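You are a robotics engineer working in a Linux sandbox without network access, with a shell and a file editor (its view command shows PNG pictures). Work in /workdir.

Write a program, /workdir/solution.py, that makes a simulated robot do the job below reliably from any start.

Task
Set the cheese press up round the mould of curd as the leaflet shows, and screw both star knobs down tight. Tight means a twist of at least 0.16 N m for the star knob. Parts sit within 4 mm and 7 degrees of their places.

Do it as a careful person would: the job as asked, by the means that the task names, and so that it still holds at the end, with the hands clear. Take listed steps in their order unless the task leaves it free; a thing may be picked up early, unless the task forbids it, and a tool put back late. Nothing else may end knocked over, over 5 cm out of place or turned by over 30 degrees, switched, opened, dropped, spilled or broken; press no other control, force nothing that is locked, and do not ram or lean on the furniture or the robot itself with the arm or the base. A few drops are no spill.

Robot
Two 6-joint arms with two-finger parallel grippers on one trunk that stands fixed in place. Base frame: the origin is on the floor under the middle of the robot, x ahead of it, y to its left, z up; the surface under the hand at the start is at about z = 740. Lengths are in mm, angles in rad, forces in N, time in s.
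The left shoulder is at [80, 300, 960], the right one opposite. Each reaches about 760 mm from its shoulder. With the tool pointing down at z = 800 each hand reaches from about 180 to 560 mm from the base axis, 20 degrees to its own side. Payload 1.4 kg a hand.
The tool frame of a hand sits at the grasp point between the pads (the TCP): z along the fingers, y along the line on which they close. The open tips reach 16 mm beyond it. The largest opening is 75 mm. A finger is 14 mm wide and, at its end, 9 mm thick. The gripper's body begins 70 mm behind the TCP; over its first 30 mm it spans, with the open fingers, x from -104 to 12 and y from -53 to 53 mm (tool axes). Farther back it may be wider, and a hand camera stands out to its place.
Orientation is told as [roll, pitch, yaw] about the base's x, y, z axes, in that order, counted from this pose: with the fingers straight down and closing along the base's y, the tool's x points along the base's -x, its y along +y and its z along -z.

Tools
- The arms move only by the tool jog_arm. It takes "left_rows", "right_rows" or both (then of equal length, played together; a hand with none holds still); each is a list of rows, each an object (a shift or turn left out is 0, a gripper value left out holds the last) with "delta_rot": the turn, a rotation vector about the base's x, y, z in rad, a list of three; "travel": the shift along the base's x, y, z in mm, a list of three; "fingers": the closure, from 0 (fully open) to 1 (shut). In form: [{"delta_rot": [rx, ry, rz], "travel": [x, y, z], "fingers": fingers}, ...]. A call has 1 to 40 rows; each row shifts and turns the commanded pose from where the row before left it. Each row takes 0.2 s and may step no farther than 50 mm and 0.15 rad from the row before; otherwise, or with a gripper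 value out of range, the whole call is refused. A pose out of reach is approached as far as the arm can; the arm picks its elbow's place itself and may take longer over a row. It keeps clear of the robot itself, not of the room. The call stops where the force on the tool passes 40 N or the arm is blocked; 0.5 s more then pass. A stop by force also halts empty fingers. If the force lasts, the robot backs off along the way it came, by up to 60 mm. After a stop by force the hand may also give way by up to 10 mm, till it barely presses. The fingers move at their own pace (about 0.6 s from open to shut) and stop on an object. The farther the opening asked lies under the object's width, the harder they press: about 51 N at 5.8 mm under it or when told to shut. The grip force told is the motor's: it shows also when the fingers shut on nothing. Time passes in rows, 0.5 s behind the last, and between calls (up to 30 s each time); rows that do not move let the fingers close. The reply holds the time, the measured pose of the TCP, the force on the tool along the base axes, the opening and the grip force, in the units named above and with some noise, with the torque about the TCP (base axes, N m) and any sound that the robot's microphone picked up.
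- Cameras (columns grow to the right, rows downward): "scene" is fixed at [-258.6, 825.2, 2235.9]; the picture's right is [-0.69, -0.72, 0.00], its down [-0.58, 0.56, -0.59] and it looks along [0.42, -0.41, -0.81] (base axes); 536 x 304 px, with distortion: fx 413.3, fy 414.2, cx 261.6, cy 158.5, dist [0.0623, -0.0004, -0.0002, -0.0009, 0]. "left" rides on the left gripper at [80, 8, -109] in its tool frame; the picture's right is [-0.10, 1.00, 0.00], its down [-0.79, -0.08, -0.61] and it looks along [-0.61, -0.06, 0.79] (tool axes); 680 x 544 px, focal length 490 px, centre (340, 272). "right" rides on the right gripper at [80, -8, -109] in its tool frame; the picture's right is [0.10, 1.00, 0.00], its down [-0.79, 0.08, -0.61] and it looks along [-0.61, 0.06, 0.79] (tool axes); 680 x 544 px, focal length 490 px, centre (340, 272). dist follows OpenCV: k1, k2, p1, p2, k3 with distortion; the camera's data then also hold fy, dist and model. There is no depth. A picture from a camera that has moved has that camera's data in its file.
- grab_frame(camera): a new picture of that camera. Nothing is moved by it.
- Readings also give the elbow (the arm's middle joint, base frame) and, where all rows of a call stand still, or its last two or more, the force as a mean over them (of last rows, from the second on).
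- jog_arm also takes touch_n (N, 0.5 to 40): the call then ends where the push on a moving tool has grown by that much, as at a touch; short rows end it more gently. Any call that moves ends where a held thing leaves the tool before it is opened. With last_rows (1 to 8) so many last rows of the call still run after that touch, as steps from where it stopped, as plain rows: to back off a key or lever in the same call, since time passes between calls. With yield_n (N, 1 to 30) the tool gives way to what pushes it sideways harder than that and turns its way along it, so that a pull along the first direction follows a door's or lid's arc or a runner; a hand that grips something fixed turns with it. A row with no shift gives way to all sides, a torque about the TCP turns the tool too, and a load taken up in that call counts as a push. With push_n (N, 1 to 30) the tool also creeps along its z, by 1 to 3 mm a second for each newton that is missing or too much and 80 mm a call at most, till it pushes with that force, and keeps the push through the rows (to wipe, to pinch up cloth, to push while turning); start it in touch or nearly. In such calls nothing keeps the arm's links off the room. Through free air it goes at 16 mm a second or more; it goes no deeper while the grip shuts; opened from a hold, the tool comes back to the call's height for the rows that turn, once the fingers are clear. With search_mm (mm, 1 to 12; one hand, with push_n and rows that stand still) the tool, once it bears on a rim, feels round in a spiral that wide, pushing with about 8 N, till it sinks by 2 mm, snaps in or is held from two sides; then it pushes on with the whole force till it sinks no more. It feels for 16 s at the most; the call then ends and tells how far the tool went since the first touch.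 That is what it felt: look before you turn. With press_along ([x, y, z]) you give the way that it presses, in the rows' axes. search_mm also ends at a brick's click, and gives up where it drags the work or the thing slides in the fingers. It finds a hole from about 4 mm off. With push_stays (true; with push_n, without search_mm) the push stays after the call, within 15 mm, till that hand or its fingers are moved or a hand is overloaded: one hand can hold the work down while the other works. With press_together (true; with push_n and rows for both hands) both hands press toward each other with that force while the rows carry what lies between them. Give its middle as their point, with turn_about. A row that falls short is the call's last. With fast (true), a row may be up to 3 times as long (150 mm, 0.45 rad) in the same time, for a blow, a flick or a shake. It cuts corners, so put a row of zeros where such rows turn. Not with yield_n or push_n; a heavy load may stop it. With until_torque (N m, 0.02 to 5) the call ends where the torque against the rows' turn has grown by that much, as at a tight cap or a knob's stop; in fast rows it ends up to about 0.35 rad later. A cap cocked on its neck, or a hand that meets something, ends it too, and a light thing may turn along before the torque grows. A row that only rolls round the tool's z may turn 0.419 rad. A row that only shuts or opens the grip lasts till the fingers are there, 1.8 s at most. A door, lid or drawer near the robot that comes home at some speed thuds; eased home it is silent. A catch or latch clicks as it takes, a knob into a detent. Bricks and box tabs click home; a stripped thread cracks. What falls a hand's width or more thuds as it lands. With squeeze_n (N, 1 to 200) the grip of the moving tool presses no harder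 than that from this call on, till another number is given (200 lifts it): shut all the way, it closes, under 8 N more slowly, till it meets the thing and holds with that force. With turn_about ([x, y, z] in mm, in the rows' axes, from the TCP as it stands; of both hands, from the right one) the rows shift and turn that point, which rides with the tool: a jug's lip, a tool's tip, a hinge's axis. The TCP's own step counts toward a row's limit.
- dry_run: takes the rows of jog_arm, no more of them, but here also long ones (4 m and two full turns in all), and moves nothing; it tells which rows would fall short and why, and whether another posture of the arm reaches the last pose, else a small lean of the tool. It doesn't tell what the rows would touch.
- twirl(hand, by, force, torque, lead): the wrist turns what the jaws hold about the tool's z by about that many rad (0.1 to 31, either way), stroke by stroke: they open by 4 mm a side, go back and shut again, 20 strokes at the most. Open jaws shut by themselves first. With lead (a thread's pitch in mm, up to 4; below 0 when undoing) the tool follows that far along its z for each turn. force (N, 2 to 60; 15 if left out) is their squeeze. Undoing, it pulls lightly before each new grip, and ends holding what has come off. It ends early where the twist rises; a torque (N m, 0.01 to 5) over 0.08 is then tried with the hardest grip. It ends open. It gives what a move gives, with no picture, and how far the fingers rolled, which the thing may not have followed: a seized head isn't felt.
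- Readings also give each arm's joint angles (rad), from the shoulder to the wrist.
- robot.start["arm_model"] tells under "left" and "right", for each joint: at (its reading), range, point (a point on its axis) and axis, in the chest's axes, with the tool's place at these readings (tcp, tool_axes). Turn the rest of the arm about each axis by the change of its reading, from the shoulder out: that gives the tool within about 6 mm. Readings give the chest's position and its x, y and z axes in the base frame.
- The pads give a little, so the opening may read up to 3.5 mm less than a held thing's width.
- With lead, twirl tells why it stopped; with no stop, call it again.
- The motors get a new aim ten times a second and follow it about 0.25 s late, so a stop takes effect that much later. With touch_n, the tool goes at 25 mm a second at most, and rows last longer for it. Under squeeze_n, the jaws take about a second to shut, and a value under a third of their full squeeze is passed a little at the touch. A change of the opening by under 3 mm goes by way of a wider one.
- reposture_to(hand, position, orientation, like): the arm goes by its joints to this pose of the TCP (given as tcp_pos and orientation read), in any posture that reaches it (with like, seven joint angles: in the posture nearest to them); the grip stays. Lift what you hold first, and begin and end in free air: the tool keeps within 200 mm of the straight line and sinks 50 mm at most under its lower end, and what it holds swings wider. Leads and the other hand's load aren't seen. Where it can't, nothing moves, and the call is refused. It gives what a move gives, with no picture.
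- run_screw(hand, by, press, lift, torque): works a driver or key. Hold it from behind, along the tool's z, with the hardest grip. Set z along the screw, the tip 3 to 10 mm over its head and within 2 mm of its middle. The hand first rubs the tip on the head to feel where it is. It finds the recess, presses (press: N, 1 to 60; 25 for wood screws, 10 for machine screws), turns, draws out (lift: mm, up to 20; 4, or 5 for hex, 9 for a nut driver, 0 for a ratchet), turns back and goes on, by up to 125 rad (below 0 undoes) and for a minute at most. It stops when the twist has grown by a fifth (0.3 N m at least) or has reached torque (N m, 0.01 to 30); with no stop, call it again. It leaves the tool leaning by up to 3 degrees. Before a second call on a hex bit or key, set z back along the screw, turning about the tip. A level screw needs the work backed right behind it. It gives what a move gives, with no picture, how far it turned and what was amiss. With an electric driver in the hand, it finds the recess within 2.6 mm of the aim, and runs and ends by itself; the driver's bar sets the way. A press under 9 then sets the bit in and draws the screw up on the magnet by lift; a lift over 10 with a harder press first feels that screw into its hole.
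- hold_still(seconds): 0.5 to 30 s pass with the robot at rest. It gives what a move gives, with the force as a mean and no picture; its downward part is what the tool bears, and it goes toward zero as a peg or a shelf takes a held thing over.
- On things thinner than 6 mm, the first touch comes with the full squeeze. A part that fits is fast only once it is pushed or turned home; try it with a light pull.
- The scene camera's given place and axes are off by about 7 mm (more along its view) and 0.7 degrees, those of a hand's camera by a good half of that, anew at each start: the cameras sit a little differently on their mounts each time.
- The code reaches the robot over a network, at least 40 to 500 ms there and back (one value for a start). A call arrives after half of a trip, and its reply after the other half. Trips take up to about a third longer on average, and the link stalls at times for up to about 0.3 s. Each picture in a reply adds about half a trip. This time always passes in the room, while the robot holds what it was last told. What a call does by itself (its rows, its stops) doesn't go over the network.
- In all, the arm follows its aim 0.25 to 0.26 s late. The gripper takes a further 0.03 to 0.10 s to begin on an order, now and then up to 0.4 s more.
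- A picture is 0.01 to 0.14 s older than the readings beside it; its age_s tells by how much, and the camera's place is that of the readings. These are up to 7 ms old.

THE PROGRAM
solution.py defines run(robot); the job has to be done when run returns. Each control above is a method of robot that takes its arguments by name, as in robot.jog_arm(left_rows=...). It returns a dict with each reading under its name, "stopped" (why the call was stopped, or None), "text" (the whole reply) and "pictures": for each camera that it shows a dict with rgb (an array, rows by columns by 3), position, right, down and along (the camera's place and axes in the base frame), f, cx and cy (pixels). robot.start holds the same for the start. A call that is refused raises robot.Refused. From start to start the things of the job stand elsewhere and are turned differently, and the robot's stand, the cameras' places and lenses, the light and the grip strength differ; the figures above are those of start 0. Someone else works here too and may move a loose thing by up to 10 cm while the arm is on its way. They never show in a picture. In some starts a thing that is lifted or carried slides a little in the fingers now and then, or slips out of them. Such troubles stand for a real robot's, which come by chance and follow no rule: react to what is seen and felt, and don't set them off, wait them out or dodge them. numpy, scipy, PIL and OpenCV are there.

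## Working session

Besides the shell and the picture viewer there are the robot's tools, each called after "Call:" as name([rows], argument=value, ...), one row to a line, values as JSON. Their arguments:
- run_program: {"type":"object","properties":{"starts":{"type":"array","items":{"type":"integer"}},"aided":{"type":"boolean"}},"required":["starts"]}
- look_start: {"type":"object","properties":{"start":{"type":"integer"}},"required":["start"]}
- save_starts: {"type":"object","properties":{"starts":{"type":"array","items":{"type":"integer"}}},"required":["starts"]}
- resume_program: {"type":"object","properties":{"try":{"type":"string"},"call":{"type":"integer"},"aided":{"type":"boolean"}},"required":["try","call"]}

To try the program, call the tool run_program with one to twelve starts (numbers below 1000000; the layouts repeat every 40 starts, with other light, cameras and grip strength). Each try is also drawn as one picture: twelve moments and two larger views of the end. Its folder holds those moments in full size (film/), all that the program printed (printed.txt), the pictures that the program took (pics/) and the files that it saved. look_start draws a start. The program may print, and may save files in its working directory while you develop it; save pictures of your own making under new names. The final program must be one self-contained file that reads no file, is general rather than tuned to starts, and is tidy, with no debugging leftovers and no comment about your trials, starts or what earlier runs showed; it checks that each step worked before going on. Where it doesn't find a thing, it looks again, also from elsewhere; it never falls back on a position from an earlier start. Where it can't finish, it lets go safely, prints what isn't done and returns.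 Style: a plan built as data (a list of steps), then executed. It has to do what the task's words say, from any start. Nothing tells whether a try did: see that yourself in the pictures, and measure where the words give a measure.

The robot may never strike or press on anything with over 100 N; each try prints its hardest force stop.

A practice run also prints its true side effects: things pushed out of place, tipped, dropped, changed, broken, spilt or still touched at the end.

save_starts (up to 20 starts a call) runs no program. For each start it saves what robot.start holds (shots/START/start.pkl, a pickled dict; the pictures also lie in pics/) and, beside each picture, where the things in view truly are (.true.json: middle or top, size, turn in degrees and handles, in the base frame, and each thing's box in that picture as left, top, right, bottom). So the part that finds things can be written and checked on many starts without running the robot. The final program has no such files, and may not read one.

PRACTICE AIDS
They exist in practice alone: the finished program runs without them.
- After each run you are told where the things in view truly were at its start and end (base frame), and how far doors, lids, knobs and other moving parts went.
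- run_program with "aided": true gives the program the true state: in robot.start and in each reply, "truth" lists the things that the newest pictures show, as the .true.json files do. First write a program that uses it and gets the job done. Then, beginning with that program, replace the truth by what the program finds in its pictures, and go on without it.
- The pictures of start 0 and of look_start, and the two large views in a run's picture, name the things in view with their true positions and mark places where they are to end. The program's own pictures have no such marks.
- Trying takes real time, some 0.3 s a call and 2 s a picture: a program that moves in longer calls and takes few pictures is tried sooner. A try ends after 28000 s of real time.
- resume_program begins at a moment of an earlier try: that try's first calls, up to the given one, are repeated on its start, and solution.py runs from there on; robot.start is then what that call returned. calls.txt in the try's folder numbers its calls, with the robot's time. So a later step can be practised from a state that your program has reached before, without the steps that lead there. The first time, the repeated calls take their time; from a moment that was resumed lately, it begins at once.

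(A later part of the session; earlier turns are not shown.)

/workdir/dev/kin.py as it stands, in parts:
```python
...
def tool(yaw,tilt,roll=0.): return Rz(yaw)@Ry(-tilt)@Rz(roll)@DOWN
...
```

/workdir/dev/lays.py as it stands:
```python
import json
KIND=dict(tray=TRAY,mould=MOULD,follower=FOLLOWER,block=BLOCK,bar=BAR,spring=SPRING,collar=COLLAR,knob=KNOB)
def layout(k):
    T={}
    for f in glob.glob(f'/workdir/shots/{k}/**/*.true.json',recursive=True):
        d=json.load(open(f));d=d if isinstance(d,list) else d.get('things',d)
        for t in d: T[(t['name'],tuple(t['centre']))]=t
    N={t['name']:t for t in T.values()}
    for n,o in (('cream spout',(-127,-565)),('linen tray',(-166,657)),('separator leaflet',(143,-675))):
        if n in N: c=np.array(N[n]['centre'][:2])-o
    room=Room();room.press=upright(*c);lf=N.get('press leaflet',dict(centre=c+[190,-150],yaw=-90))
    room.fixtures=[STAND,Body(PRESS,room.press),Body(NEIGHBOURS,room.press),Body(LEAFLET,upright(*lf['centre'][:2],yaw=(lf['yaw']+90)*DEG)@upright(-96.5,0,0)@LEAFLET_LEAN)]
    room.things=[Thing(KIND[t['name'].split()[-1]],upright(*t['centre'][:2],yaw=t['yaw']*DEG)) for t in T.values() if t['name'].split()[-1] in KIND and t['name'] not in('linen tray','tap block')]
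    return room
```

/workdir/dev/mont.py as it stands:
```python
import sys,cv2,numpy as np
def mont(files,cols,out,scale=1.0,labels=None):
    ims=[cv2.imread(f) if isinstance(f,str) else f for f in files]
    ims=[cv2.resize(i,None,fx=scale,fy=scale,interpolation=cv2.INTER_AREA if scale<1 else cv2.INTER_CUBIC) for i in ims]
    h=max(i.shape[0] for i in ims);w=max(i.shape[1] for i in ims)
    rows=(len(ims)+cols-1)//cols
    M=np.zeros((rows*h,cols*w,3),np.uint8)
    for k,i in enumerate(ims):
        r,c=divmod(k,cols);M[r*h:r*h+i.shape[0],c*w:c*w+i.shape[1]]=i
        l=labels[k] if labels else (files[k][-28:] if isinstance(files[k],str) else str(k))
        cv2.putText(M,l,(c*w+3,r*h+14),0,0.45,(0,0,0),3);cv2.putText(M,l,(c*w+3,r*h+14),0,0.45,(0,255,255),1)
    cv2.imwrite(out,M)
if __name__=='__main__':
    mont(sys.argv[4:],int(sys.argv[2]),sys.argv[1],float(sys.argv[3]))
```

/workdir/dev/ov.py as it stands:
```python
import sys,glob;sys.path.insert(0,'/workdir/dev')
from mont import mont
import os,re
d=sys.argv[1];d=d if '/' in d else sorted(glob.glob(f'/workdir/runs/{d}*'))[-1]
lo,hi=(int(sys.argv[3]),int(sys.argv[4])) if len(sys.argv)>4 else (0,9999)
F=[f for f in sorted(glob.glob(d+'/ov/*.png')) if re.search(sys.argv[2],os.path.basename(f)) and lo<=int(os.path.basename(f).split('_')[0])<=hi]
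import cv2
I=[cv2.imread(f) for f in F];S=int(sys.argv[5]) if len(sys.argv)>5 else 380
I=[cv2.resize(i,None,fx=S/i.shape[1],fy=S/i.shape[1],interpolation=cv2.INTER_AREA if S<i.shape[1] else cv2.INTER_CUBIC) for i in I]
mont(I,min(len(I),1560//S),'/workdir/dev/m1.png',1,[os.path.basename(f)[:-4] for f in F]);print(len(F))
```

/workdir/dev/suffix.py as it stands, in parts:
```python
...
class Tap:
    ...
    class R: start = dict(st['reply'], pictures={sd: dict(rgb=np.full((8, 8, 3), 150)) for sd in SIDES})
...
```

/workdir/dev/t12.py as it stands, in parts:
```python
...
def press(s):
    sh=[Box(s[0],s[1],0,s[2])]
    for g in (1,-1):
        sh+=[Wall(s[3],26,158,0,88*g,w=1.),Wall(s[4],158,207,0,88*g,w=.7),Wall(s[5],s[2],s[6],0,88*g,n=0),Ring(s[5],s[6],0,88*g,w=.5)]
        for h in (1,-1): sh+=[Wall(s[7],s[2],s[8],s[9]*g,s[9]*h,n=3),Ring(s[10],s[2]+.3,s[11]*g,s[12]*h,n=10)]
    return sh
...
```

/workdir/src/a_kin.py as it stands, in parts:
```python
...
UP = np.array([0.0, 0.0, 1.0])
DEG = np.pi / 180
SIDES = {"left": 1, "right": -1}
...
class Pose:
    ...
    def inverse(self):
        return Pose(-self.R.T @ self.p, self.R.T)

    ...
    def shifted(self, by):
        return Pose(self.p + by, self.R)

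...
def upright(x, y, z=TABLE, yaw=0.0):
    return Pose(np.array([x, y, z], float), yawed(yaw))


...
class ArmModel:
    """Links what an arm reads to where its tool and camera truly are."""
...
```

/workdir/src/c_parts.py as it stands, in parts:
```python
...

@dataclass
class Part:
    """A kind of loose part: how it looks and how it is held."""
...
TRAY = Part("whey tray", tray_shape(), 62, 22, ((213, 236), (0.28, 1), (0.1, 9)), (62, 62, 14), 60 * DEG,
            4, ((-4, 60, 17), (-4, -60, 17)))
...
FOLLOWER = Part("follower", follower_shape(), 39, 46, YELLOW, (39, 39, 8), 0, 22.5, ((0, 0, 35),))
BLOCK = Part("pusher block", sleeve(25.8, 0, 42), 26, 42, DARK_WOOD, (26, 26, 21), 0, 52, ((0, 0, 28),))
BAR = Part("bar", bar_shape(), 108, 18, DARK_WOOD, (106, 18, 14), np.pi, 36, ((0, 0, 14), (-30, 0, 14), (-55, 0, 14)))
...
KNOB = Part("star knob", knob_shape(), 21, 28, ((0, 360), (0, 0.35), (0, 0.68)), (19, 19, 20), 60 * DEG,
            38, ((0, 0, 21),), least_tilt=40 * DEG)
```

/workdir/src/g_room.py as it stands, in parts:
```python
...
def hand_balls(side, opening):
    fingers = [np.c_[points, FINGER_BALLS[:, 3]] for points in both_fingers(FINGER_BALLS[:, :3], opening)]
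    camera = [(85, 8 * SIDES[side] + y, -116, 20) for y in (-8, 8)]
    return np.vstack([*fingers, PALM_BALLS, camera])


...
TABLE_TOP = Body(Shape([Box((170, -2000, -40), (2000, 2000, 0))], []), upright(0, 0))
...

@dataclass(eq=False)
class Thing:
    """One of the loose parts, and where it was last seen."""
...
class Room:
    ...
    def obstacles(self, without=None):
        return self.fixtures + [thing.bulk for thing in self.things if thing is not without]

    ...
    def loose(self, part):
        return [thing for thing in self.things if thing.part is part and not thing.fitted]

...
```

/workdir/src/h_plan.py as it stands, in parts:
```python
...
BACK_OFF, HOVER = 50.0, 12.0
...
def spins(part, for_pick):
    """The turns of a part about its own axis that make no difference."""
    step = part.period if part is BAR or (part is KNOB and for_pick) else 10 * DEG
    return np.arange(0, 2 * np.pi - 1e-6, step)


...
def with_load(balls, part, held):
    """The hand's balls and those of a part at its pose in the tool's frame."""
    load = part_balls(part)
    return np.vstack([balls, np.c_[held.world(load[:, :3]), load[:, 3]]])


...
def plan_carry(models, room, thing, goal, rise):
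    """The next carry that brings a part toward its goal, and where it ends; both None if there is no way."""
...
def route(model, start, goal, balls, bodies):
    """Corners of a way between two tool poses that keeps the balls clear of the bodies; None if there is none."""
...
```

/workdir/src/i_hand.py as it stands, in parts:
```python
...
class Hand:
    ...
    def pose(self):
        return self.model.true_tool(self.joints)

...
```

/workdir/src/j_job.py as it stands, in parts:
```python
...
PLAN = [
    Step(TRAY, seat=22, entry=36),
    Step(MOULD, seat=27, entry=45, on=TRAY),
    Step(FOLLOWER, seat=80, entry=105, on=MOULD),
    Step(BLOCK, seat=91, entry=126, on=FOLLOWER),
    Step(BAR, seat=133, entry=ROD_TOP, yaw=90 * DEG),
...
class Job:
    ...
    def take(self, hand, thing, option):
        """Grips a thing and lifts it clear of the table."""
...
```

```bash
cd /workdir; n=$(grep -n "STATE 9" runs/013_start17/lines.txt | cut -d: -f1); tail -n +$n runs/013_start17/lines.txt | cut -c1-190 | grep -vE "open|match" | awk 'NR<62 || (NR>84 && NR<112)'
```

```text
[279] STATE 9
[280]   mv r 1 [ 414. -148.  951.] err [-3.2  1.3  4. ] [ 0.6 -0.7  0.4] F [-2.6, -1.8, -1.1] w 39.0  
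[282]  scan 1s knob(473,-137)~3
[282] plan star knob [ 473.2 -137.1  739.8] y9.7 l0.0 right tilt 42 cost 0.4 yaw 10>50 direct 1s
[283]   mv r 1 [ 435. -144.  803.] err [ 5.  -3.2  0.6] [ 0.3  0.1 -0.1] F [-0.1, -0.3, 0.6] w 74.7  
[286]   mv r 2 [ 469. -134.  765.] err [-1.6  2.8 -0.6] [-0.3  0.2 -0.3] F [-0.9, 0.5, 0.6] w 62.0  
[287]   mv r 1 [ 469. -134.  765.] err [ 1.3 -0.   0.4] [ 0.  -0.7  0.1] F [0.5, 0.5, 1.0] w 62.0  
[288]   mv r 1 [ 469. -134.  765.] err [-0.8 -0.4 -1.1] [-0.1  0.1  0.2] F [-4.0, -1.2, 1.4] w 62.0  
[289]   mv r 1 [ 469. -134.  765.] err [0.1 0.4 0.2] [-0.   0.1  0.2] F [-0.8, -0.1, 0.5] w 62.0  
[291]   mv r 1 [ 469. -135.  765.] err [0.4 0.7 0.4] [-0.  0. -0.] F [-0.5, -0.3, 1.0] w 62.0  
[293]   mv r 1 [ 469. -135.  792.] err [-3.3 -1.8 -4.5] [-0.2  0.5 -0. ] F [-0.6, 0.4, -0.6] w 39.5  
[294]  load shift [-0.1  0.6  0.5] turn [-0.   0.3  0. ] 0.73
[294] put [454.1 133.2 939. ] y0.0 l0.0 cost 0.0 yaw 50 out [-21.7 -25.9  36.9]
[295]   mv r 3 [451. 129. 990.] err [1.2 0.4 3.1] [ 0.3  0.1 -0.5] F [-1.4, -1.5, -1.2] w 39.5  
[296]  load shift [ 0.   0.1 -0. ] turn [ 0.1 -0.1 -0. ] 0.75
[296]  assembly [0. 0. 0.] 0.23 n102
[297]   mv r 1 [451. 129. 984.] err [ 0.2 -0.4 -1.7] [-0.5  0.2  0.3] F [0.7, 1.0, 0.8] w 39.5  
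[298]  load shift [-0.1 -0.1  0.1] turn [ 0.1 -0.   0.1] 0.77
[298]  assembly [0. 0. 0.] 0.32 n122
[299]   mv r 1 [451. 129. 981.] err [ 0.3  0.1 -2.3] [-0.2  0.   0. ] F [4.6, 5.0, 1.8] w 39.5  
[300]   mv r 1 [451. 129. 979.] err [ 0.3 -0.1 -0.3] [-0.2  0.   0. ] F [1.3, 2.0, 0.6] w 39.5  
[301]   mv r 1 [451. 129. 953.] err [-0.6 -1.1 22.6] [-0.1 -0.   0. ] F [-1.4, -0.2, -1.3] w 39.5 stopped in row 2 (right hand): the force on the tool changed by as much as  
[301] screw [ -0.6  86.9 209.6] y49.9 l0.1
[301]     touch z 235.8 yaw 50.0 F [-1.4, -0.2, -1.3] T [0.02, -0.05, -0.02] w 39.5  []
[302]   knob [ -0.6  86.8 209.6] y49.7 l0.1 0.73
[302] arc [75.  67.5 60.  52.5 45.  37.5 30.  22.5 15. ]
[303]     back z 235.9 yaw 52.1 F [9.1, 8.4, 3.5] T [-0.14, 0.44, -0.16] w 39.3 stopped in row 4 (right hand): the torque grew by the amount asked; the commanded pose is now the measured one
[304]   knob [ -0.2  86.7 210.4] y50.1 l0.5 0.48
[305]     first z 235.1 yaw 56.5 F [1.2, 2.4, 1.2] T [-0.08, 0.01, -0.09] w 40.1 stopped in row 4 (right hand): the torque grew by the amount asked; the commanded pose is now the measured on
[306]   knob [  0.1  86.6 209.6] y49.2 l0.6 0.59
[307]     ret z 235.2 yaw 76.0 F [9.2, 8.6, 2.9] T [-0.08, 0.05, 0.04] w 53.9  []
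[308]   knob [ -0.5  87.  211.4] y49.2 l0.3 0.55
[309]     turn0 z 236.0 yaw 16.4 F [-1.2, -2.8, -0.6] T [-0.22, -0.22, 0.12] w 40.1  []
[310]     ret z 237.1 yaw 73.5 F [1.0, 2.1, 0.5] T [0.02, 0.02, 0.01] w 54.3  []
[311]   knob [  0.1  86.8 209.4] y49.3 l0.5 0.56
[312]     turn1 z 236.6 yaw 16.4 F [1.2, 1.6, 2.2] T [-0.34, 0.02, 0.08] w 40.4  []
[313]     ret z 230.7 yaw 73.6 F [-1.8, -2.0, -2.0] T [0.06, -0.03, 0.02] w 54.0  []
[314]   knob [  0.   86.7 208.7] y51.2 l0.5 0.59
[315]     turn2 z 227.4 yaw 16.2 F [-0.2, -1.5, 0.2] T [-0.27, 0.02, 0.11] w 40.9  []
[316]     ret z 240.4 yaw 73.9 F [5.7, 5.2, 3.3] T [-0.08, 0.04, -0.05] w 54.6  []
[317]   knob [ -0.3  86.8 208.9] y49.8 l0.1 0.45
[318]     turn3 z 236.8 yaw 16.3 F [0.3, 0.9, 2.0] T [-0.4, 0.05, 0.15] w 40.8  []
[319]     ret z 228.5 yaw 73.7 F [-7.4, -8.2, -3.7] T [0.09, -0.01, 0.03] w 53.8  []
[320]     turn4 z 227.6 yaw 16.2 F [0.3, -0.5, -2.0] T [-0.38, 0.05, 0.02] w 40.7  []
[321]     ret z 240.3 yaw 73.9 F [-2.7, -2.7, -0.3] T [0.02, 0.0, 0.0] w 54.1  []
[322]     turn5 z 236.1 yaw 16.0 F [-3.2, -4.3, 0.4] T [-0.19, -0.17, 0.07] w 40.6  []
[323]     ret z 229.3 yaw 74.1 F [-2.7, -1.9, -0.7] T [0.05, -0.02, -0.04] w 54.1  []
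[324]   knob [ -0.3  86.8 207.3] y65.5 l0.2 0.46
[325]     turn6 z 229.4 yaw 15.8 F [-0.4, -1.7, -1.9] T [-0.08, -0.19, 0.05] w 40.8  []
[326]     ret z 234.5 yaw 73.9 F [-3.0, -1.1, -0.4] T [-0.01, -0.02, -0.04] w 53.6  []
[327]     turn7 z 234.8 yaw 16.4 F [-1.8, -2.6, -0.6] T [-0.21, -0.16, 0.02] w 40.7  []
[328]     ret z 229.9 yaw 73.7 F [-0.4, -0.3, 0.6] T [-0.02, -0.02, -0.04] w 54.5  []
[329]     turn8 z 229.0 yaw 16.3 F [-6.1, -9.2, -0.3] T [0.09, -0.15, 0.08] w 40.3  []
[330]     ret z 233.6 yaw 73.9 F [-8.3, -6.3, -3.9] T [0.02, -0.08, -0.05] w 54.2  []
[331]   knob [ -0.   86.8 206. ] y65.7 l0.2 0.44
[332]     turn9 z 229.2 yaw 15.8 F [-6.1, -9.2, -0.3] T [0.0, -0.21, 0.01] w 39.8  []
[333]     ret z 230.4 yaw 73.8 F [-2.7, -0.9, -2.0] T [0.04, 0.01, -0.02] w 53.8  []
[334]     turn10 z 228.0 yaw 16.2 F [0.3, 0.2, 0.3] T [-0.01, -0.06, 0.09] w 39.4  []
[335]     ret z 234.0 yaw 74.2 F [-3.4, -2.3, -0.8] T [0.04, -0.02, 0.0] w 53.5  []
[336]     turn11 z 233.0 yaw 16.1 F [-2.2, -2.6, 0.3] T [-0.13, -0.1, 0.01] w 39.7  []
[337]     ret z 229.0 yaw 73.7 F [-6.0, -4.5, -1.3] T [0.06, 0.03, -0.06] w 53.3  []
[361]     ret z 224.9 yaw 73.7 F [-3.4, -2.2, -0.8] T [0.02, -0.06, -0.05] w 53.9  []
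[362]     turn22 z 223.5 yaw 16.0 F [2.0, 3.9, 0.7] T [-0.24, 0.06, 0.03] w 40.8  []
[363]     ret z 229.2 yaw 74.2 F [8.0, 6.8, 2.3] T [-0.03, 0.04, 0.02] w 53.6  []
[364]     turn23 z 228.3 yaw 16.2 F [-1.3, -1.4, -0.3] T [-0.22, 0.0, 0.02] w 40.6  []
[365]     ret z 226.4 yaw 73.9 F [-7.7, -6.7, -4.0] T [0.11, -0.03, 0.05] w 53.8  []
[366]   knob [ -0.6  86.8 201.1] y155.2 l0.3 0.60
[367]     turn24 z 226.8 yaw 15.9 F [3.4, 7.1, 1.9] T [-0.03, 0.02, 0.02] w 40.5  []
[368]     ret z 224.0 yaw 74.2 F [-2.6, -2.5, -0.5] T [0.0, 0.0, 0.0] w 54.6  []
[369]     turn25 z 224.2 yaw 15.5 F [5.2, 7.7, 1.7] T [-0.22, -0.12, 0.0] w 40.5  []
[370]     ret z 229.9 yaw 74.3 F [-0.5, -0.3, 0.1] T [-0.01, 0.0, -0.02] w 54.3  []
[371]     turn26 z 227.2 yaw 16.1 F [-1.9, -1.6, 0.1] T [-0.23, -0.14, 0.02] w 40.3  []
[372]     ret z 223.3 yaw 73.7 F [-1.6, -1.0, -0.2] T [0.0, -0.09, -0.02] w 54.2  []
[373]   knob [ -0.3  86.9 200.7] y168.2 l0.4 0.51
[374]     turn27 z 223.3 yaw 16.4 F [4.4, 7.2, 1.6] T [-0.2, 0.06, 0.12] w 40.1  []
[375]     ret z 225.2 yaw 73.8 F [-2.9, -1.7, -0.2] T [0.01, -0.03, -0.03] w 54.1  []
[376]     turn28 z 223.8 yaw 16.7 F [-2.1, -2.7, 0.1] T [0.13, -0.05, 0.24] w 39.6  []
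[377]     ret z 226.7 yaw 73.2 F [-0.4, 0.5, 1.0] T [-0.02, 0.01, -0.05] w 54.6  []
[378]     turn29 z 227.3 yaw 16.5 F [1.5, 0.4, 0.2] T [-0.04, -0.04, 0.3] w 39.6  []
[379]     ret z 224.0 yaw 73.6 F [-3.7, -1.9, 0.0] T [0.04, -0.06, 0.0] w 53.7  []
[380]   knob [ -0.3  86.9 200. ] y-162.7 l0.2 0.54
[381]     turn30 z 222.3 yaw 38.1 F [3.6, 5.3, 4.2] T [-0.07, 0.13, 0.22] w 28.2 stopped in row 9 (right hand): the held thing left the tool; the commanded pose is now the measured one []
[381] t: 948.9
left_tcp_pos: [328.6, 392.6, 1016.1]
left_orientation: [-0.004, -0.419, 0.016]
left_wrist_force: [0.0, -0.1, 0.0]
left_torque: [0.02, 0.02, 0.04]
left_gripper_width: 39.1
```

```bash
cd /workdir && n=$(grep -n "turn30" runs/013_start17/lines.txt | head -1| cut -d: -f1); tail -n +$n runs/013_start17/lines.txt | grep '^\[' | cut -c1-170 | grep -vE "open|match|  ret|  mv" | awk 'NR<22 || NR>48'; python dev/ov.py 013_start17 'knob|assembly' 296 390 260; grep -E "^(30[0-9]|38[0-9]) " runs/013_start17/calls.txt | tr '\n' ';'
```

```text
[381]     turn30 z 222.3 yaw 38.1 F [3.6, 5.3, 4.2] T [-0.07, 0.13, 0.22] w 28.2 stopped in row 9 (right hand): the held thing left the tool; the commanded pose is now th
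[381] t: 948.9
[383]   knob [ -0.   86.9 200.2] y-162.7 l0.1 0.52
[384]     turn31 z 222.7 yaw 17.1 F [1.6, 1.6, 1.8] T [-0.12, -0.01, 0.21] w 39.7  []
[386]   knob [  0.2  86.7 199.8] y-162.6 l0.3 0.46
[387]     turn32 z 224.7 yaw 16.7 F [-0.5, -0.8, 1.1] T [0.1, 0.04, 0.3] w 39.8  []
[389]   knob [  0.   86.8 200.2] y-163.0 l0.2 0.48
[390]     turn33 z 221.5 yaw 17.0 F [0.8, -1.2, -0.6] T [-0.12, 0.02, 0.24] w 39.8  []
[392]   knob [ -0.2  86.9 200.3] y-163.1 l0.1 0.53
[393]     turn34 z 228.5 yaw 16.4 F [-0.2, -1.4, 0.1] T [-0.08, -0.18, 0.34] w 39.5  []
[395]   knob [ -0.1  86.9 200. ] y-163.0 l0.2 0.54
[396]     turn35 z 221.6 yaw 17.5 F [5.9, 10.7, 4.5] T [-0.13, 0.03, -0.05] w 9.1 stopped in row 11 (right hand): the held thing left the tool; the commanded pose is now 
[399]  assembly [0.1 1.3 1.4] 0.47 n270
[399] confirm star knob left [ -0.6  86.9 200. ] y-163.0 l0.0 seen [ -0.1  87.  199.9] y-163.2 l0.2
[399] STATE 10
[402]  scan 1s knob(384,-171)~2
[402] plan star knob [ 383.7 -171.2  741.4] y36.0 l0.0 right tilt 42 cost 0.7 yaw 36>50 direct 2s
[415]  load shift [-0.  -0.4  0.4] turn [ 0.1 -0.1  0.1] 0.75
[415] put [454.2 -42.8 939. ] y0.0 l0.0 cost 0.1 yaw 50 out [-21.3 -25.8  37.1]
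[417]  load shift [ 2.6 -0.1  2.3] turn [-0.2  0.2  0. ] 0.72
[417]  assembly [-0.1  1.8  0. ] 0.53 n487
[454]     turn9 z 227.6 yaw -21.7 F [-0.8, -1.9, -0.2] T [-0.24, 0.13, 0.04] w 40.1  []
[456]   knob [  0.5 -86.1 203.5] y122.2 l0.4 0.62
[457]     turn10 z 228.7 yaw -22.1 F [1.0, -0.4, 0.5] T [-0.1, -0.07, 0.07] w 39.9  []
[459]   knob [  0.6 -85.9 202.7] y123.8 l0.4 0.60
[460]     turn11 z 227.8 yaw -21.6 F [0.3, -0.6, 0.0] T [-0.37, 0.14, 0.05] w 40.0  []
[462]   knob [  0.7 -85.9 202. ] y125.4 l0.4 0.64
[463]     turn12 z 225.8 yaw -21.8 F [0.3, -1.1, -0.4] T [-0.17, 0.02, 0.06] w 40.1  []
[465]   knob [  0.4 -86.2 201. ] y126.1 l0.2 0.66
[466]     turn13 z 228.7 yaw -22.0 F [-1.3, -4.5, 1.4] T [-0.22, 0.12, 0.12] w 39.9  []
[468]   knob [  0.8 -86.  200.6] y128.9 l0.4 0.60
[469]     turn14 z 221.4 yaw -21.6 F [-0.5, -1.9, -1.7] T [-0.17, 0.0, 0.01] w 40.4  []
[471]   knob [  0.5 -86.1 199.8] y130.6 l0.2 0.58
[472]     turn15 z 229.6 yaw -21.9 F [-0.7, -2.0, 1.1] T [-0.25, 0.13, 0.01] w 40.9  []
[474]   knob [  0.6 -86.  199.7] y132.9 l0.3 0.61
[475]     turn16 z 217.4 yaw -21.4 F [0.9, -3.0, -2.9] T [-0.17, 0.08, 0.28] w 40.7  []
[477]   knob [  0.5 -85.9 199.3] y132.7 l0.5 0.43
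[478]     turn17 z 233.3 yaw -23.0 F [5.0, -1.8, 1.6] T [-0.01, 0.05, 0.44] w 28.9  []
[480]   knob [  0.8 -85.7 199.5] y132.4 l0.3 0.39
[481]     turn18 z 209.7 yaw -17.9 F [-0.9, -3.3, -1.1] T [0.15, 0.09, 0.48] w 34.2  []
[483]   knob [  0.4 -85.9 199.2] y132.0 l0.4 0.52
[484]     turn19 z 243.1 yaw -23.3 F [3.4, 3.6, 4.3] T [-0.08, -0.08, -0.02] w 0.0  []
[486]   knob [  1.  -85.7 199.2] y131.2 l0.1 0.51
[487]     turn20 z 206.2 yaw -262.5 F [4.4, 0.7, 0.9] T [-0.12, 0.5, 0.06] w 32.7 stopped in row 4 (right hand): the torque grew by the amount asked; the commanded pose i
[489]   knob [  0.8 -86.  198.9] y131.3 l0.3 0.63
[492]  assembly [-0.2  0.7 -0.7] 0.45 n575
[492] confirm star knob left [  1.2 -85.7 198.9] y131.3 l0.0 seen [  0.9 -87.2 199.5] y131.6 l0.6
21
300 715.5 s jog_arm;301 716.7 s jog_arm;302 717.1 s grab_frame;303 719.3 s jog_arm;304 719.7 s grab_frame;305 721.8 s jog_arm;306 722.1 s grab_frame;307 724.9 s jog_arm;308 725.2 s grab_frame;309 729.4 s jog_arm;380 944.5 s grab_frame;381 948.9 s jog_arm;382 951.5 s jog_arm;383 951.8 s grab_frame;384 957.2 s jog_arm;385 960.2 s jog_arm;386 960.5 s grab_frame;387 965.8 s jog_arm;388 968.8 s jog_arm;389 969.1 s grab_frame;
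```

View /workdir/dev/m1.png

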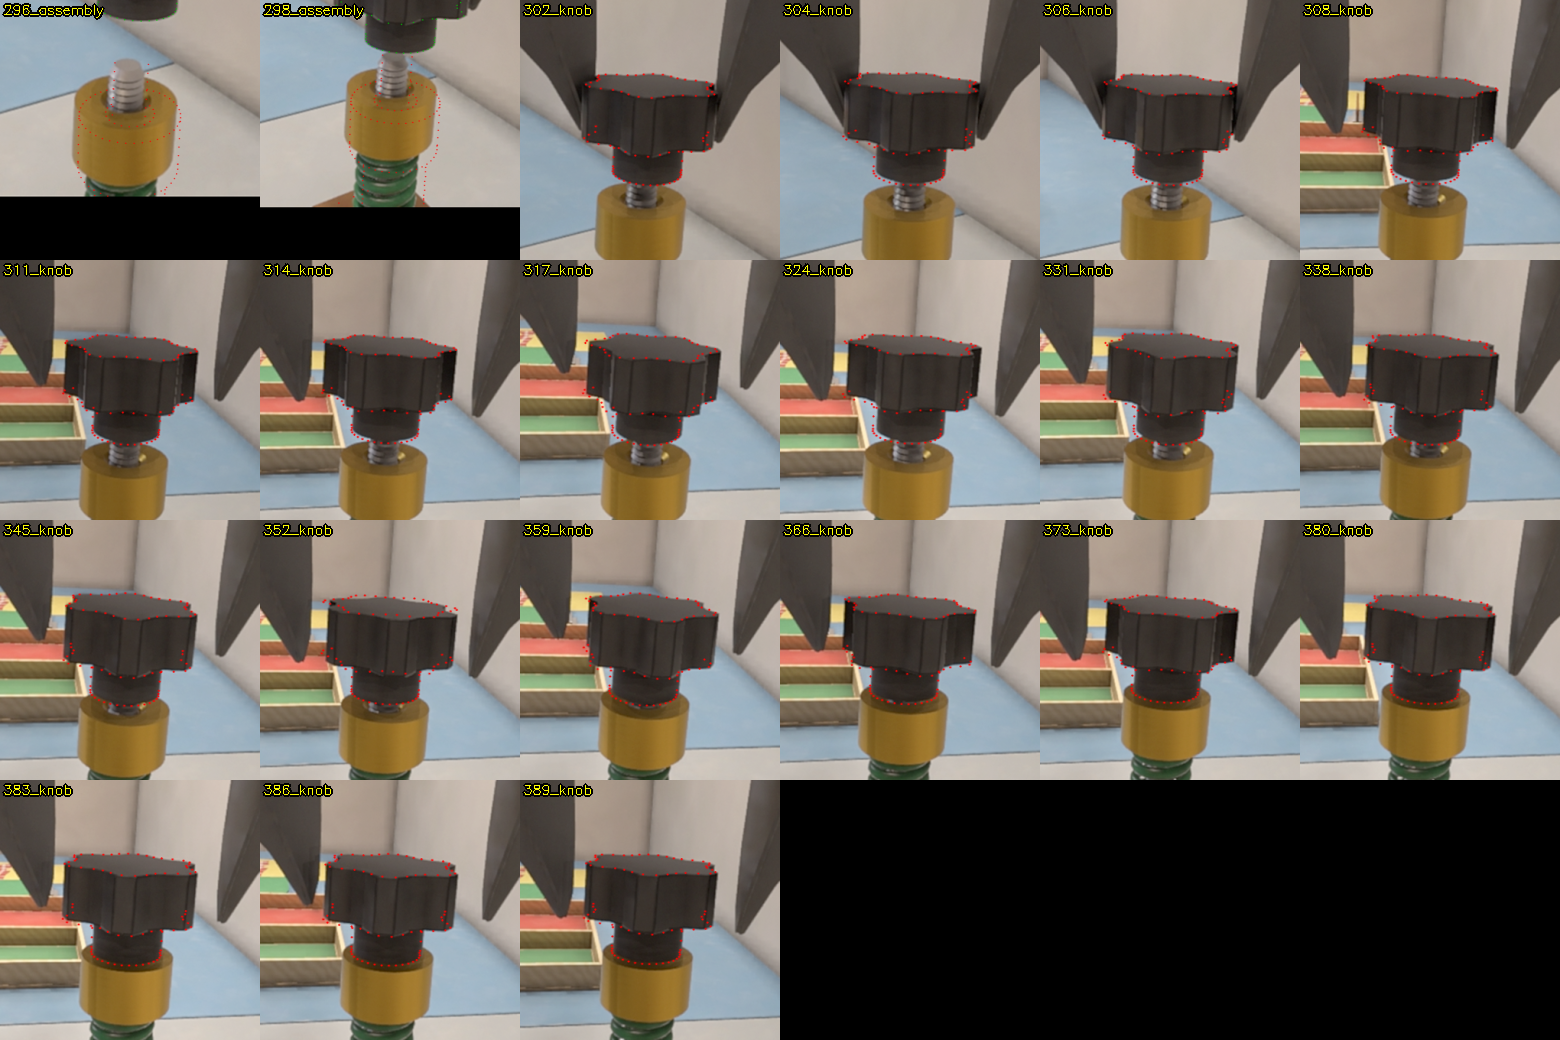

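```bash
cd /workdir && grep -E "^\[(16[5-9]|17[0-2]|42[0-9]|43[01])\]" runs/013_start17/lines.txt | cut -c1-175; echo; grep -E "^\[(4[6-9]|5[0-6]|7[6-9]|8[0-9])\]" runs/013_start31/lines.txt | cut -c1-165; python dev/ov.py 013_start17 '(285|290|294|405|411|415)_' 0 999 260; cp dev/m1.png dev/m2.png;  python dev/ov.py 013_start31 'match|load' 40 90 260; python -c "
import cv2,numpy as np
a,b=cv2.imread('dev/m2.png'),cv2.imread('dev/m1.png');w=max(a.shape[1],b.shape[1])
cv2.imwrite('dev/m1.png',np.vstack([np.pad(i,((0,0),(0,w-i.shape[1]),(0,0))) for i in(a,b)]))"
```

```text
[165]  scan 5s knob(473,-134)~3 knob(384,-170)~3 coll(336,-107)~2 coll(371,-248)~2 spri(311,-179)~2
[165] plan spring [ 310.5 -179.   740.2] y-45.0 l0.0 left tilt 25 cost 0.8 yaw -65>-20 direct 5s
[166]   mv r 1 [ 330. -390. 1010.] err [ 1.6  1.8 -0.9] [-0.3 -0.  -0.1] F [-1.0, 0.5, -1.1] w 75.0  
[167]   mv l 1 [ 300. -156.  812.] err [-0.7  1.   3.6] [-0.5 -0.7  0.6] F [-1.6, 3.2, 0.0] w 45.9  
[168]  match spring [ 311.5 -184.   740.8] y44.9 l0.0 shift [ 0.3 -3.1  0.2] 0.91 0.79
[169]   mv l 2 [ 308. -186.  768.] err [-3.9  6.  22.1] [-0.9  0.4 -0.5] F [3.0, -7.3, -1.0] w 45.9  OUT
[170]   mv l 1 [ 308. -186.  768.] err [-4.4  6.  21.6] [-0.8  0.4 -0.5] F [-0.1, 0.0, 0.5] w 45.9  OUT
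[170] TROUBLE the left hand was stopped: something is in its way
[171]   mv l 1 [ 330.  390. 1010.] err [-1.9  4.1 -1.5] [ 0.3 -0.4  0.4] F [-1.3, 0.8, -1.2] w 45.9  
[172]   mv r 1 [ 294. -180.  864.] err [ 0.1 -0.7  2.2] [ 0.4  0.2 -0.2] F [-0.3, -0.8, 0.7] w 75.0  
[420]   mv r 1 [450. -45. 985.] err [-0.2  0.1 -3.2] [-0.2  0.  -0.3] F [1.7, 1.0, 0.2] w 39.1  
[421]   mv r 1 [450. -45. 983.] err [-0.  -0.2 -0.3] [ 0.2  0.1 -0.2] F [0.0, 0.9, -0.7] w 39.1  
[422]   mv r 1 [450. -45. 957.] err [ 1.4  0.3 21.9] [ 0.4 -0.3 -0.6] F [2.3, 0.7, 0.7] w 39.1 stopped in row 4 (right hand): the force on the tool changed by as much as  
[422] screw [  1.2 -85.7 209. ] y49.5 l0.5
[422]     touch z 238.7 yaw 49.7 F [2.3, 0.7, 0.7] T [-0.06, 0.19, -0.02] w 39.1  []
[423]   knob [  1.  -85.7 208.9] y49.9 l0.2 0.71
[423] arc [ 97.5  90.   82.5  75.   67.5  60.   52.5  45.   37.5  30.   22.5  15.    7.5   0.   -7.5 -15.  -22.5]
[424]     back z 238.2 yaw 52.7 F [1.6, 1.8, 1.9] T [-0.14, 0.13, -0.13] w 39.4 stopped in row 4 (right hand): the torque grew by the amount asked; the commanded pose is now t
[425]   knob [  1.9 -86.4 208.6] y48.8 l0.3 0.71
[426]     first z 238.2 yaw 55.6 F [2.7, 1.7, 1.7] T [-0.05, -0.03, 0.0] w 39.7 stopped in row 4 (right hand): the torque grew by the amount asked; the commanded pose is now t
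[427]   knob [  2.  -86.4 208.6] y47.9 l0.4 0.66
[428]     ret z 234.9 yaw -262.0 F [-2.8, 0.3, -0.5] T [-0.01, -0.05, -0.03] w 54.1  []
[429]   knob [  1.  -85.9 207.8] y47.7 l0.4 0.55
[430]     turn0 z 234.9 yaw -21.2 F [0.0, -0.7, 1.3] T [-0.33, 0.12, 0.08] w 40.5  []
[431]     ret z 228.2 yaw -263.6 F [-2.4, -0.2, -0.9] T [-0.02, -0.05, -0.01] w 53.4  []

[46]  match whey tray [466.7 229.5 741.1] y1.8 l0.1 shift [ 0.  -2.3  1.8] 0.66 0.98
[47]   mv l 2 [423. 187. 764.] err [-0.2 -1.5  1.6] [-0.2 -0.2 -0.1] F [-1.6, 1.1, 1.2] w 27.6  
[48]   mv l 1 [423. 187. 764.] err [ 1.6 -0.7  0.9] [-0.  -0.2 -0. ] F [-1.5, 0.2, 1.7] w 27.6  
[49]   mv l 1 [423. 187. 764.] err [1.9 0.2 0.6] [-0.  -0.4  0. ] F [-0.4, -0.1, 1.3] w 27.6  
[50]   mv l 1 [423. 187. 764.] err [ 1.4 -1.2  0.6] [ 0.1 -0.3 -0.1] F [-0.7, 0.5, 1.5] w 27.6  
[51]  match whey tray [466.4 228.4 741.2] y2.6 l0.1 shift [-0.3 -1.1  0.1] 0.61 0.96
[52]   mv l 1 [424. 185. 764.] err [0.8 0.4 0.5] [-0.1 -0.2 -0.5] F [-0.7, 1.4, 2.7] w 27.6  
[53]   open l 0 -> 12.9 56.9 
[54]   open l 28 -> 27.9 0.0 
[55]   mv l 1 [407. 203. 808.] err [-5.2 -0.4 -6.3] [0.2 1.3 0. ] F [0.6, -0.6, -0.3] w 27.9  
[56]   mv l 1 [407. 203. 808.] err [-1.3  0.8 -0.9] [ 0.1  0.2 -0.3] F [0.1, -0.7, -0.9] w 27.9  
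[56] TROUBLE the fingers missed the whey tray
[76]   mv l 1 [499. -29. 804.] err [-0.2 -0.1 -1.8] [ 0.1 -0.1  0.1] F [3.4, -1.8, 0.1] w 3.5  
[77]   mv l 1 [499. -29. 802.] err [-1.1  0.1  0.4] [-0.1 -0.  -0.2] F [4.0, -2.3, -1.3] w 3.5  
[78]   mv l 1 [499. -29. 775.] err [-1.5  0.1 23.8] [-0.2 -0.  -0. ] F [0.8, -0.2, -0.2] w 3.5 stopped in row 4 (left hand): the force on the tool changed by as much
[79]   mv l 1 [499. -29. 775.] err [-0.5 -0.7 10.8] [-0.4 -0.2 -0.1] F [-2.2, 1.3, 2.7] w 3.5  
[80]   open l 14 -> 13.7 0.1 
[81]   mv l 1 [488. -11. 831.] err [  1.8  -0.3 -13.6] [ 0.6 -0.2  0.2] F [2.2, -0.7, 0.1] w 13.7  
[82]   mv l 1 [488. -11. 831.] err [-0.7  1.7 -3. ] [0.2 0.1 0. ] F [1.1, -1.2, -0.7] w 13.7  
[83]  assembly [0.2 0.3 0.7] 0.48 n330
[83] confirm whey tray left [-0.3 -0.9 20.9] y-59.5 l0.5 seen [-1.   0.3 21.8] y-59.7 l0.1
[83] STATE 1
[84]   mv l 2 [637. 177. 885.] err [ 0.4 -4.2  7.7] [-0.2 -0.7 -0.6] F [-3.5, 1.3, 0.3] w 13.7  
[85]   mv l 1 [637. 177. 885.] err [ 1.1 -0.3  0.8] [-0.2  0.  -0.1] F [-0.8, 0.1, 0.2] w 13.7 stopped in row 2 (left hand): the force on the tool changed by as much
[85] TROUBLE the left hand was stopped: stopped in row 2 (left hand): the force on the tool changed by as much as was asked; the commanded pose now lies on the row's
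[86]   mv l 1 [605. 184. 908.] err [-1.2  0.6 -4.1] [-0.2  0.3 -0.1] F [3.7, -1.3, 1.5] w 13.7  
[87]   open l 75 -> 75.0 0.0 
[88]  scan 6s moul(731,162)~3
[88] plan mould [731.4 162.4 739.8] y-0.0 l0.1 None None 21s
[88] TROUBLE no hand can bring the mould to its place
[88] Traceback (most recent call last):
5
7
```

View /workdir/dev/m1.png

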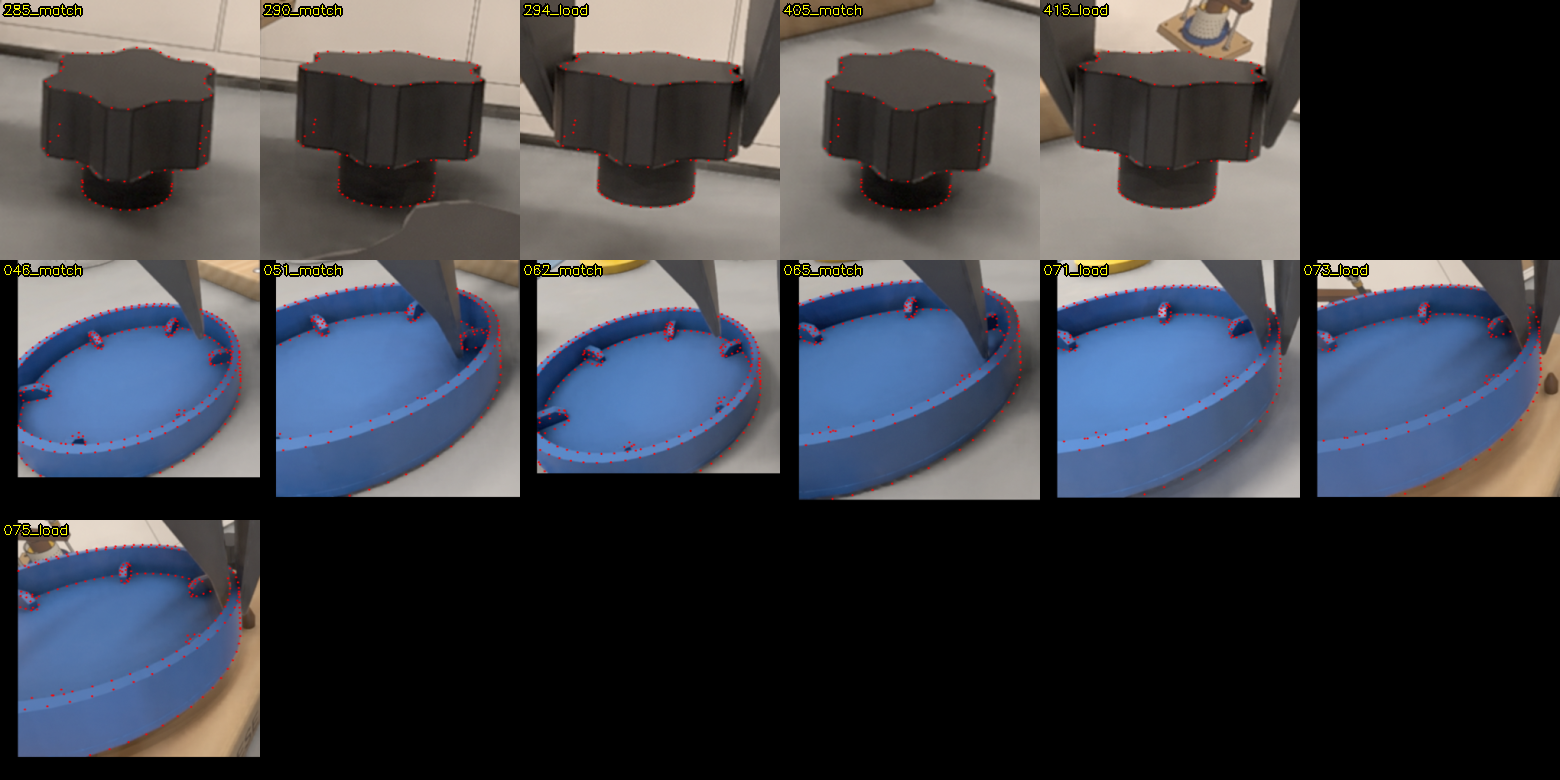

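```bash
cd /workdir && python - <<'E'
s=open('src/h_plan.py').read()
s=s.replace('''    step = part.period if part is BAR or (part is KNOB and for_pick) else 10 * DEG
    return np.arange(0, 2 * np.pi - 1e-6, step)
''','''    if part is BAR or (for_pick and part in (TRAY, KNOB)):
        return [spin + by * DEG for spin in np.arange(0, 6.28, part.period) for by in ((0,), (-12, 0, 12))[part is not BAR]]
    return np.arange(0, 360, 10) * DEG
''')
open('src/h_plan.py','w').write(s)
s=open('src/c_parts.py').read()
s=s.replace("0, 52, ((0, 0, 28),))","0, 52, ((0, 0, 28), (0, 0, 34)))").replace("@dataclass\nclass Part:","@dataclass(eq=False)\nclass Part:")
open('src/c_parts.py','w').write(s)
E
cat > dev/u14.py <<'E'
from fin import *
exec(open('dev/lays.py').read())
M={s:ArmModel(s,np.array([0,.473,1.623,1.049,1.57,0])) for s in SIDES}
def test(k,only=None):
    room=layout(k);out=[];t0=time.time()
    for i,step in enumerate(PLAN):
        part=step.part;goal=room.press@upright(*step.at,step.seat,step.yaw);c=room.loose(part);rise=step.entry-step.seat
        if not c: continue
        th=max(c,key=lambda t:t.pose.p[1]);s=part.name.split()[-1][:4]
        for it in range(3 if only is None or i in only else 0):
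            ca,end=plan_carry(M,room,th,goal,rise+HOVER)
            if not ca: s+=f' FAIL{th.pose.p[:2]}';break
            b=with_load(hand_balls(ca.side,part.width),part,ca.grip.inverse())
            r=route(M[ca.side],ca.take.tool.shifted(UP*25),ca.leave.tool.shifted(UP*(rise+HOVER if end is goal else 20)),b,room.obstacles(th)+[TABLE_TOP])
            s+=f" {ca.side[0]}{np.arctan2(ca.grip.R[0,2],-ca.grip.R[2,2])/DEG:.0f}/{ca.cost:.1f}"+('' if r else ' NOROUTE');th.pose=ca.leave.tool@ca.grip.inverse()
            if end is goal:break
        th.pose=goal;th.fitted=True
        if only is None or i in only: out.append(s)
    print(k,room.press.p[:2],'|'.join(out),round(time.time()-t0),flush=True)
if __name__=='__main__':
    only=eval(sys.argv[1])
    for k in map(int,sys.argv[2:]): test(k,only)
E
export OMP_NUM_THREADS=1; python -m cProfile -s tottime dev/u14.py None 31 2>&1 | head -30 | cut -c1-200
```

```text
31 [554.  -5.] tray l25/2.0|moul FAIL[731. 163.]|foll l47/0.4|bloc l35/1.3|bar l25/0.9 l68/2.5|spri l35/1.1|spri r35/1.1|coll r47/2.5|coll r35/1.2|knob r53/1.1|knob r42/0.5 79
         18829087 function calls (18810548 primitive calls) in 80.680 seconds

   Ordered by: internal time

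   ncalls  tottime  percall  cumtime  percall filename:lineno(function)
    77902    7.139    0.000   10.761    0.000 a_kin.py:137(joints_for)
   725364    6.966    0.000    6.966    0.000 {method 'reduce' of 'numpy.ufunc' objects}
    10187    6.041    0.001   33.201    0.003 g_room.py:112(gaps)
    45849    5.071    0.000    5.635    0.000 a_kin.py:117(forward)
   141571    4.261    0.000    5.657    0.000 _index_tricks_impl.py:344(__getitem__)
   370166    4.231    0.000    9.924    0.000 _linalg.py:2623(norm)
    45845    3.495    0.000   30.280    0.001 g_room.py:128(arm_balls)
   155806    2.818    0.000    3.115    0.000 a_kin.py:154(gravity_torques)
    71820    2.810    0.000   11.018    0.000 b_shapes.py:59(distance)
   138735    2.619    0.000    7.225    0.000 b_shapes.py:5(signed_distance)
1343893/1343629    2.473    0.000    2.491    0.000 {built-in method numpy.array}
   423049    2.444    0.000    3.582    0.000 numeric.py:1420(normalize_axis_tuple)
    66915    2.189    0.000    6.713    0.000 b_shapes.py:37(distance)
   113813    2.107    0.000    2.107    0.000 a_kin.py:82(local)
    46568    2.054    0.000    6.176    0.000 numeric.py:1556(cross)
   211524    1.796    0.000    6.151    0.000 numeric.py:1482(moveaxis)
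    77902    1.210    0.000   15.342    0.000 a_kin.py:182(joints)
   156526    1.161    0.000    1.171    0.000 _methods.py:98(_clip)
    41996    0.991    0.000    1.337    0.000 _stride_tricks_impl.py:340(_broadcast_to)
    46586    0.898    0.000    0.946    0.000 a_kin.py:79(world)
  1796483    0.801    0.000    0.805    0.000 {built-in method builtins.isinstance}
    98455    0.709    0.000    1.363    0.000 shape_base.py:220(vstack)
    46345    0.622    0.000    0.622    0.000 {Rodrigues}
    10177    0.570    0.000   67.686    0.007 g_room.py:135(clearance)
```

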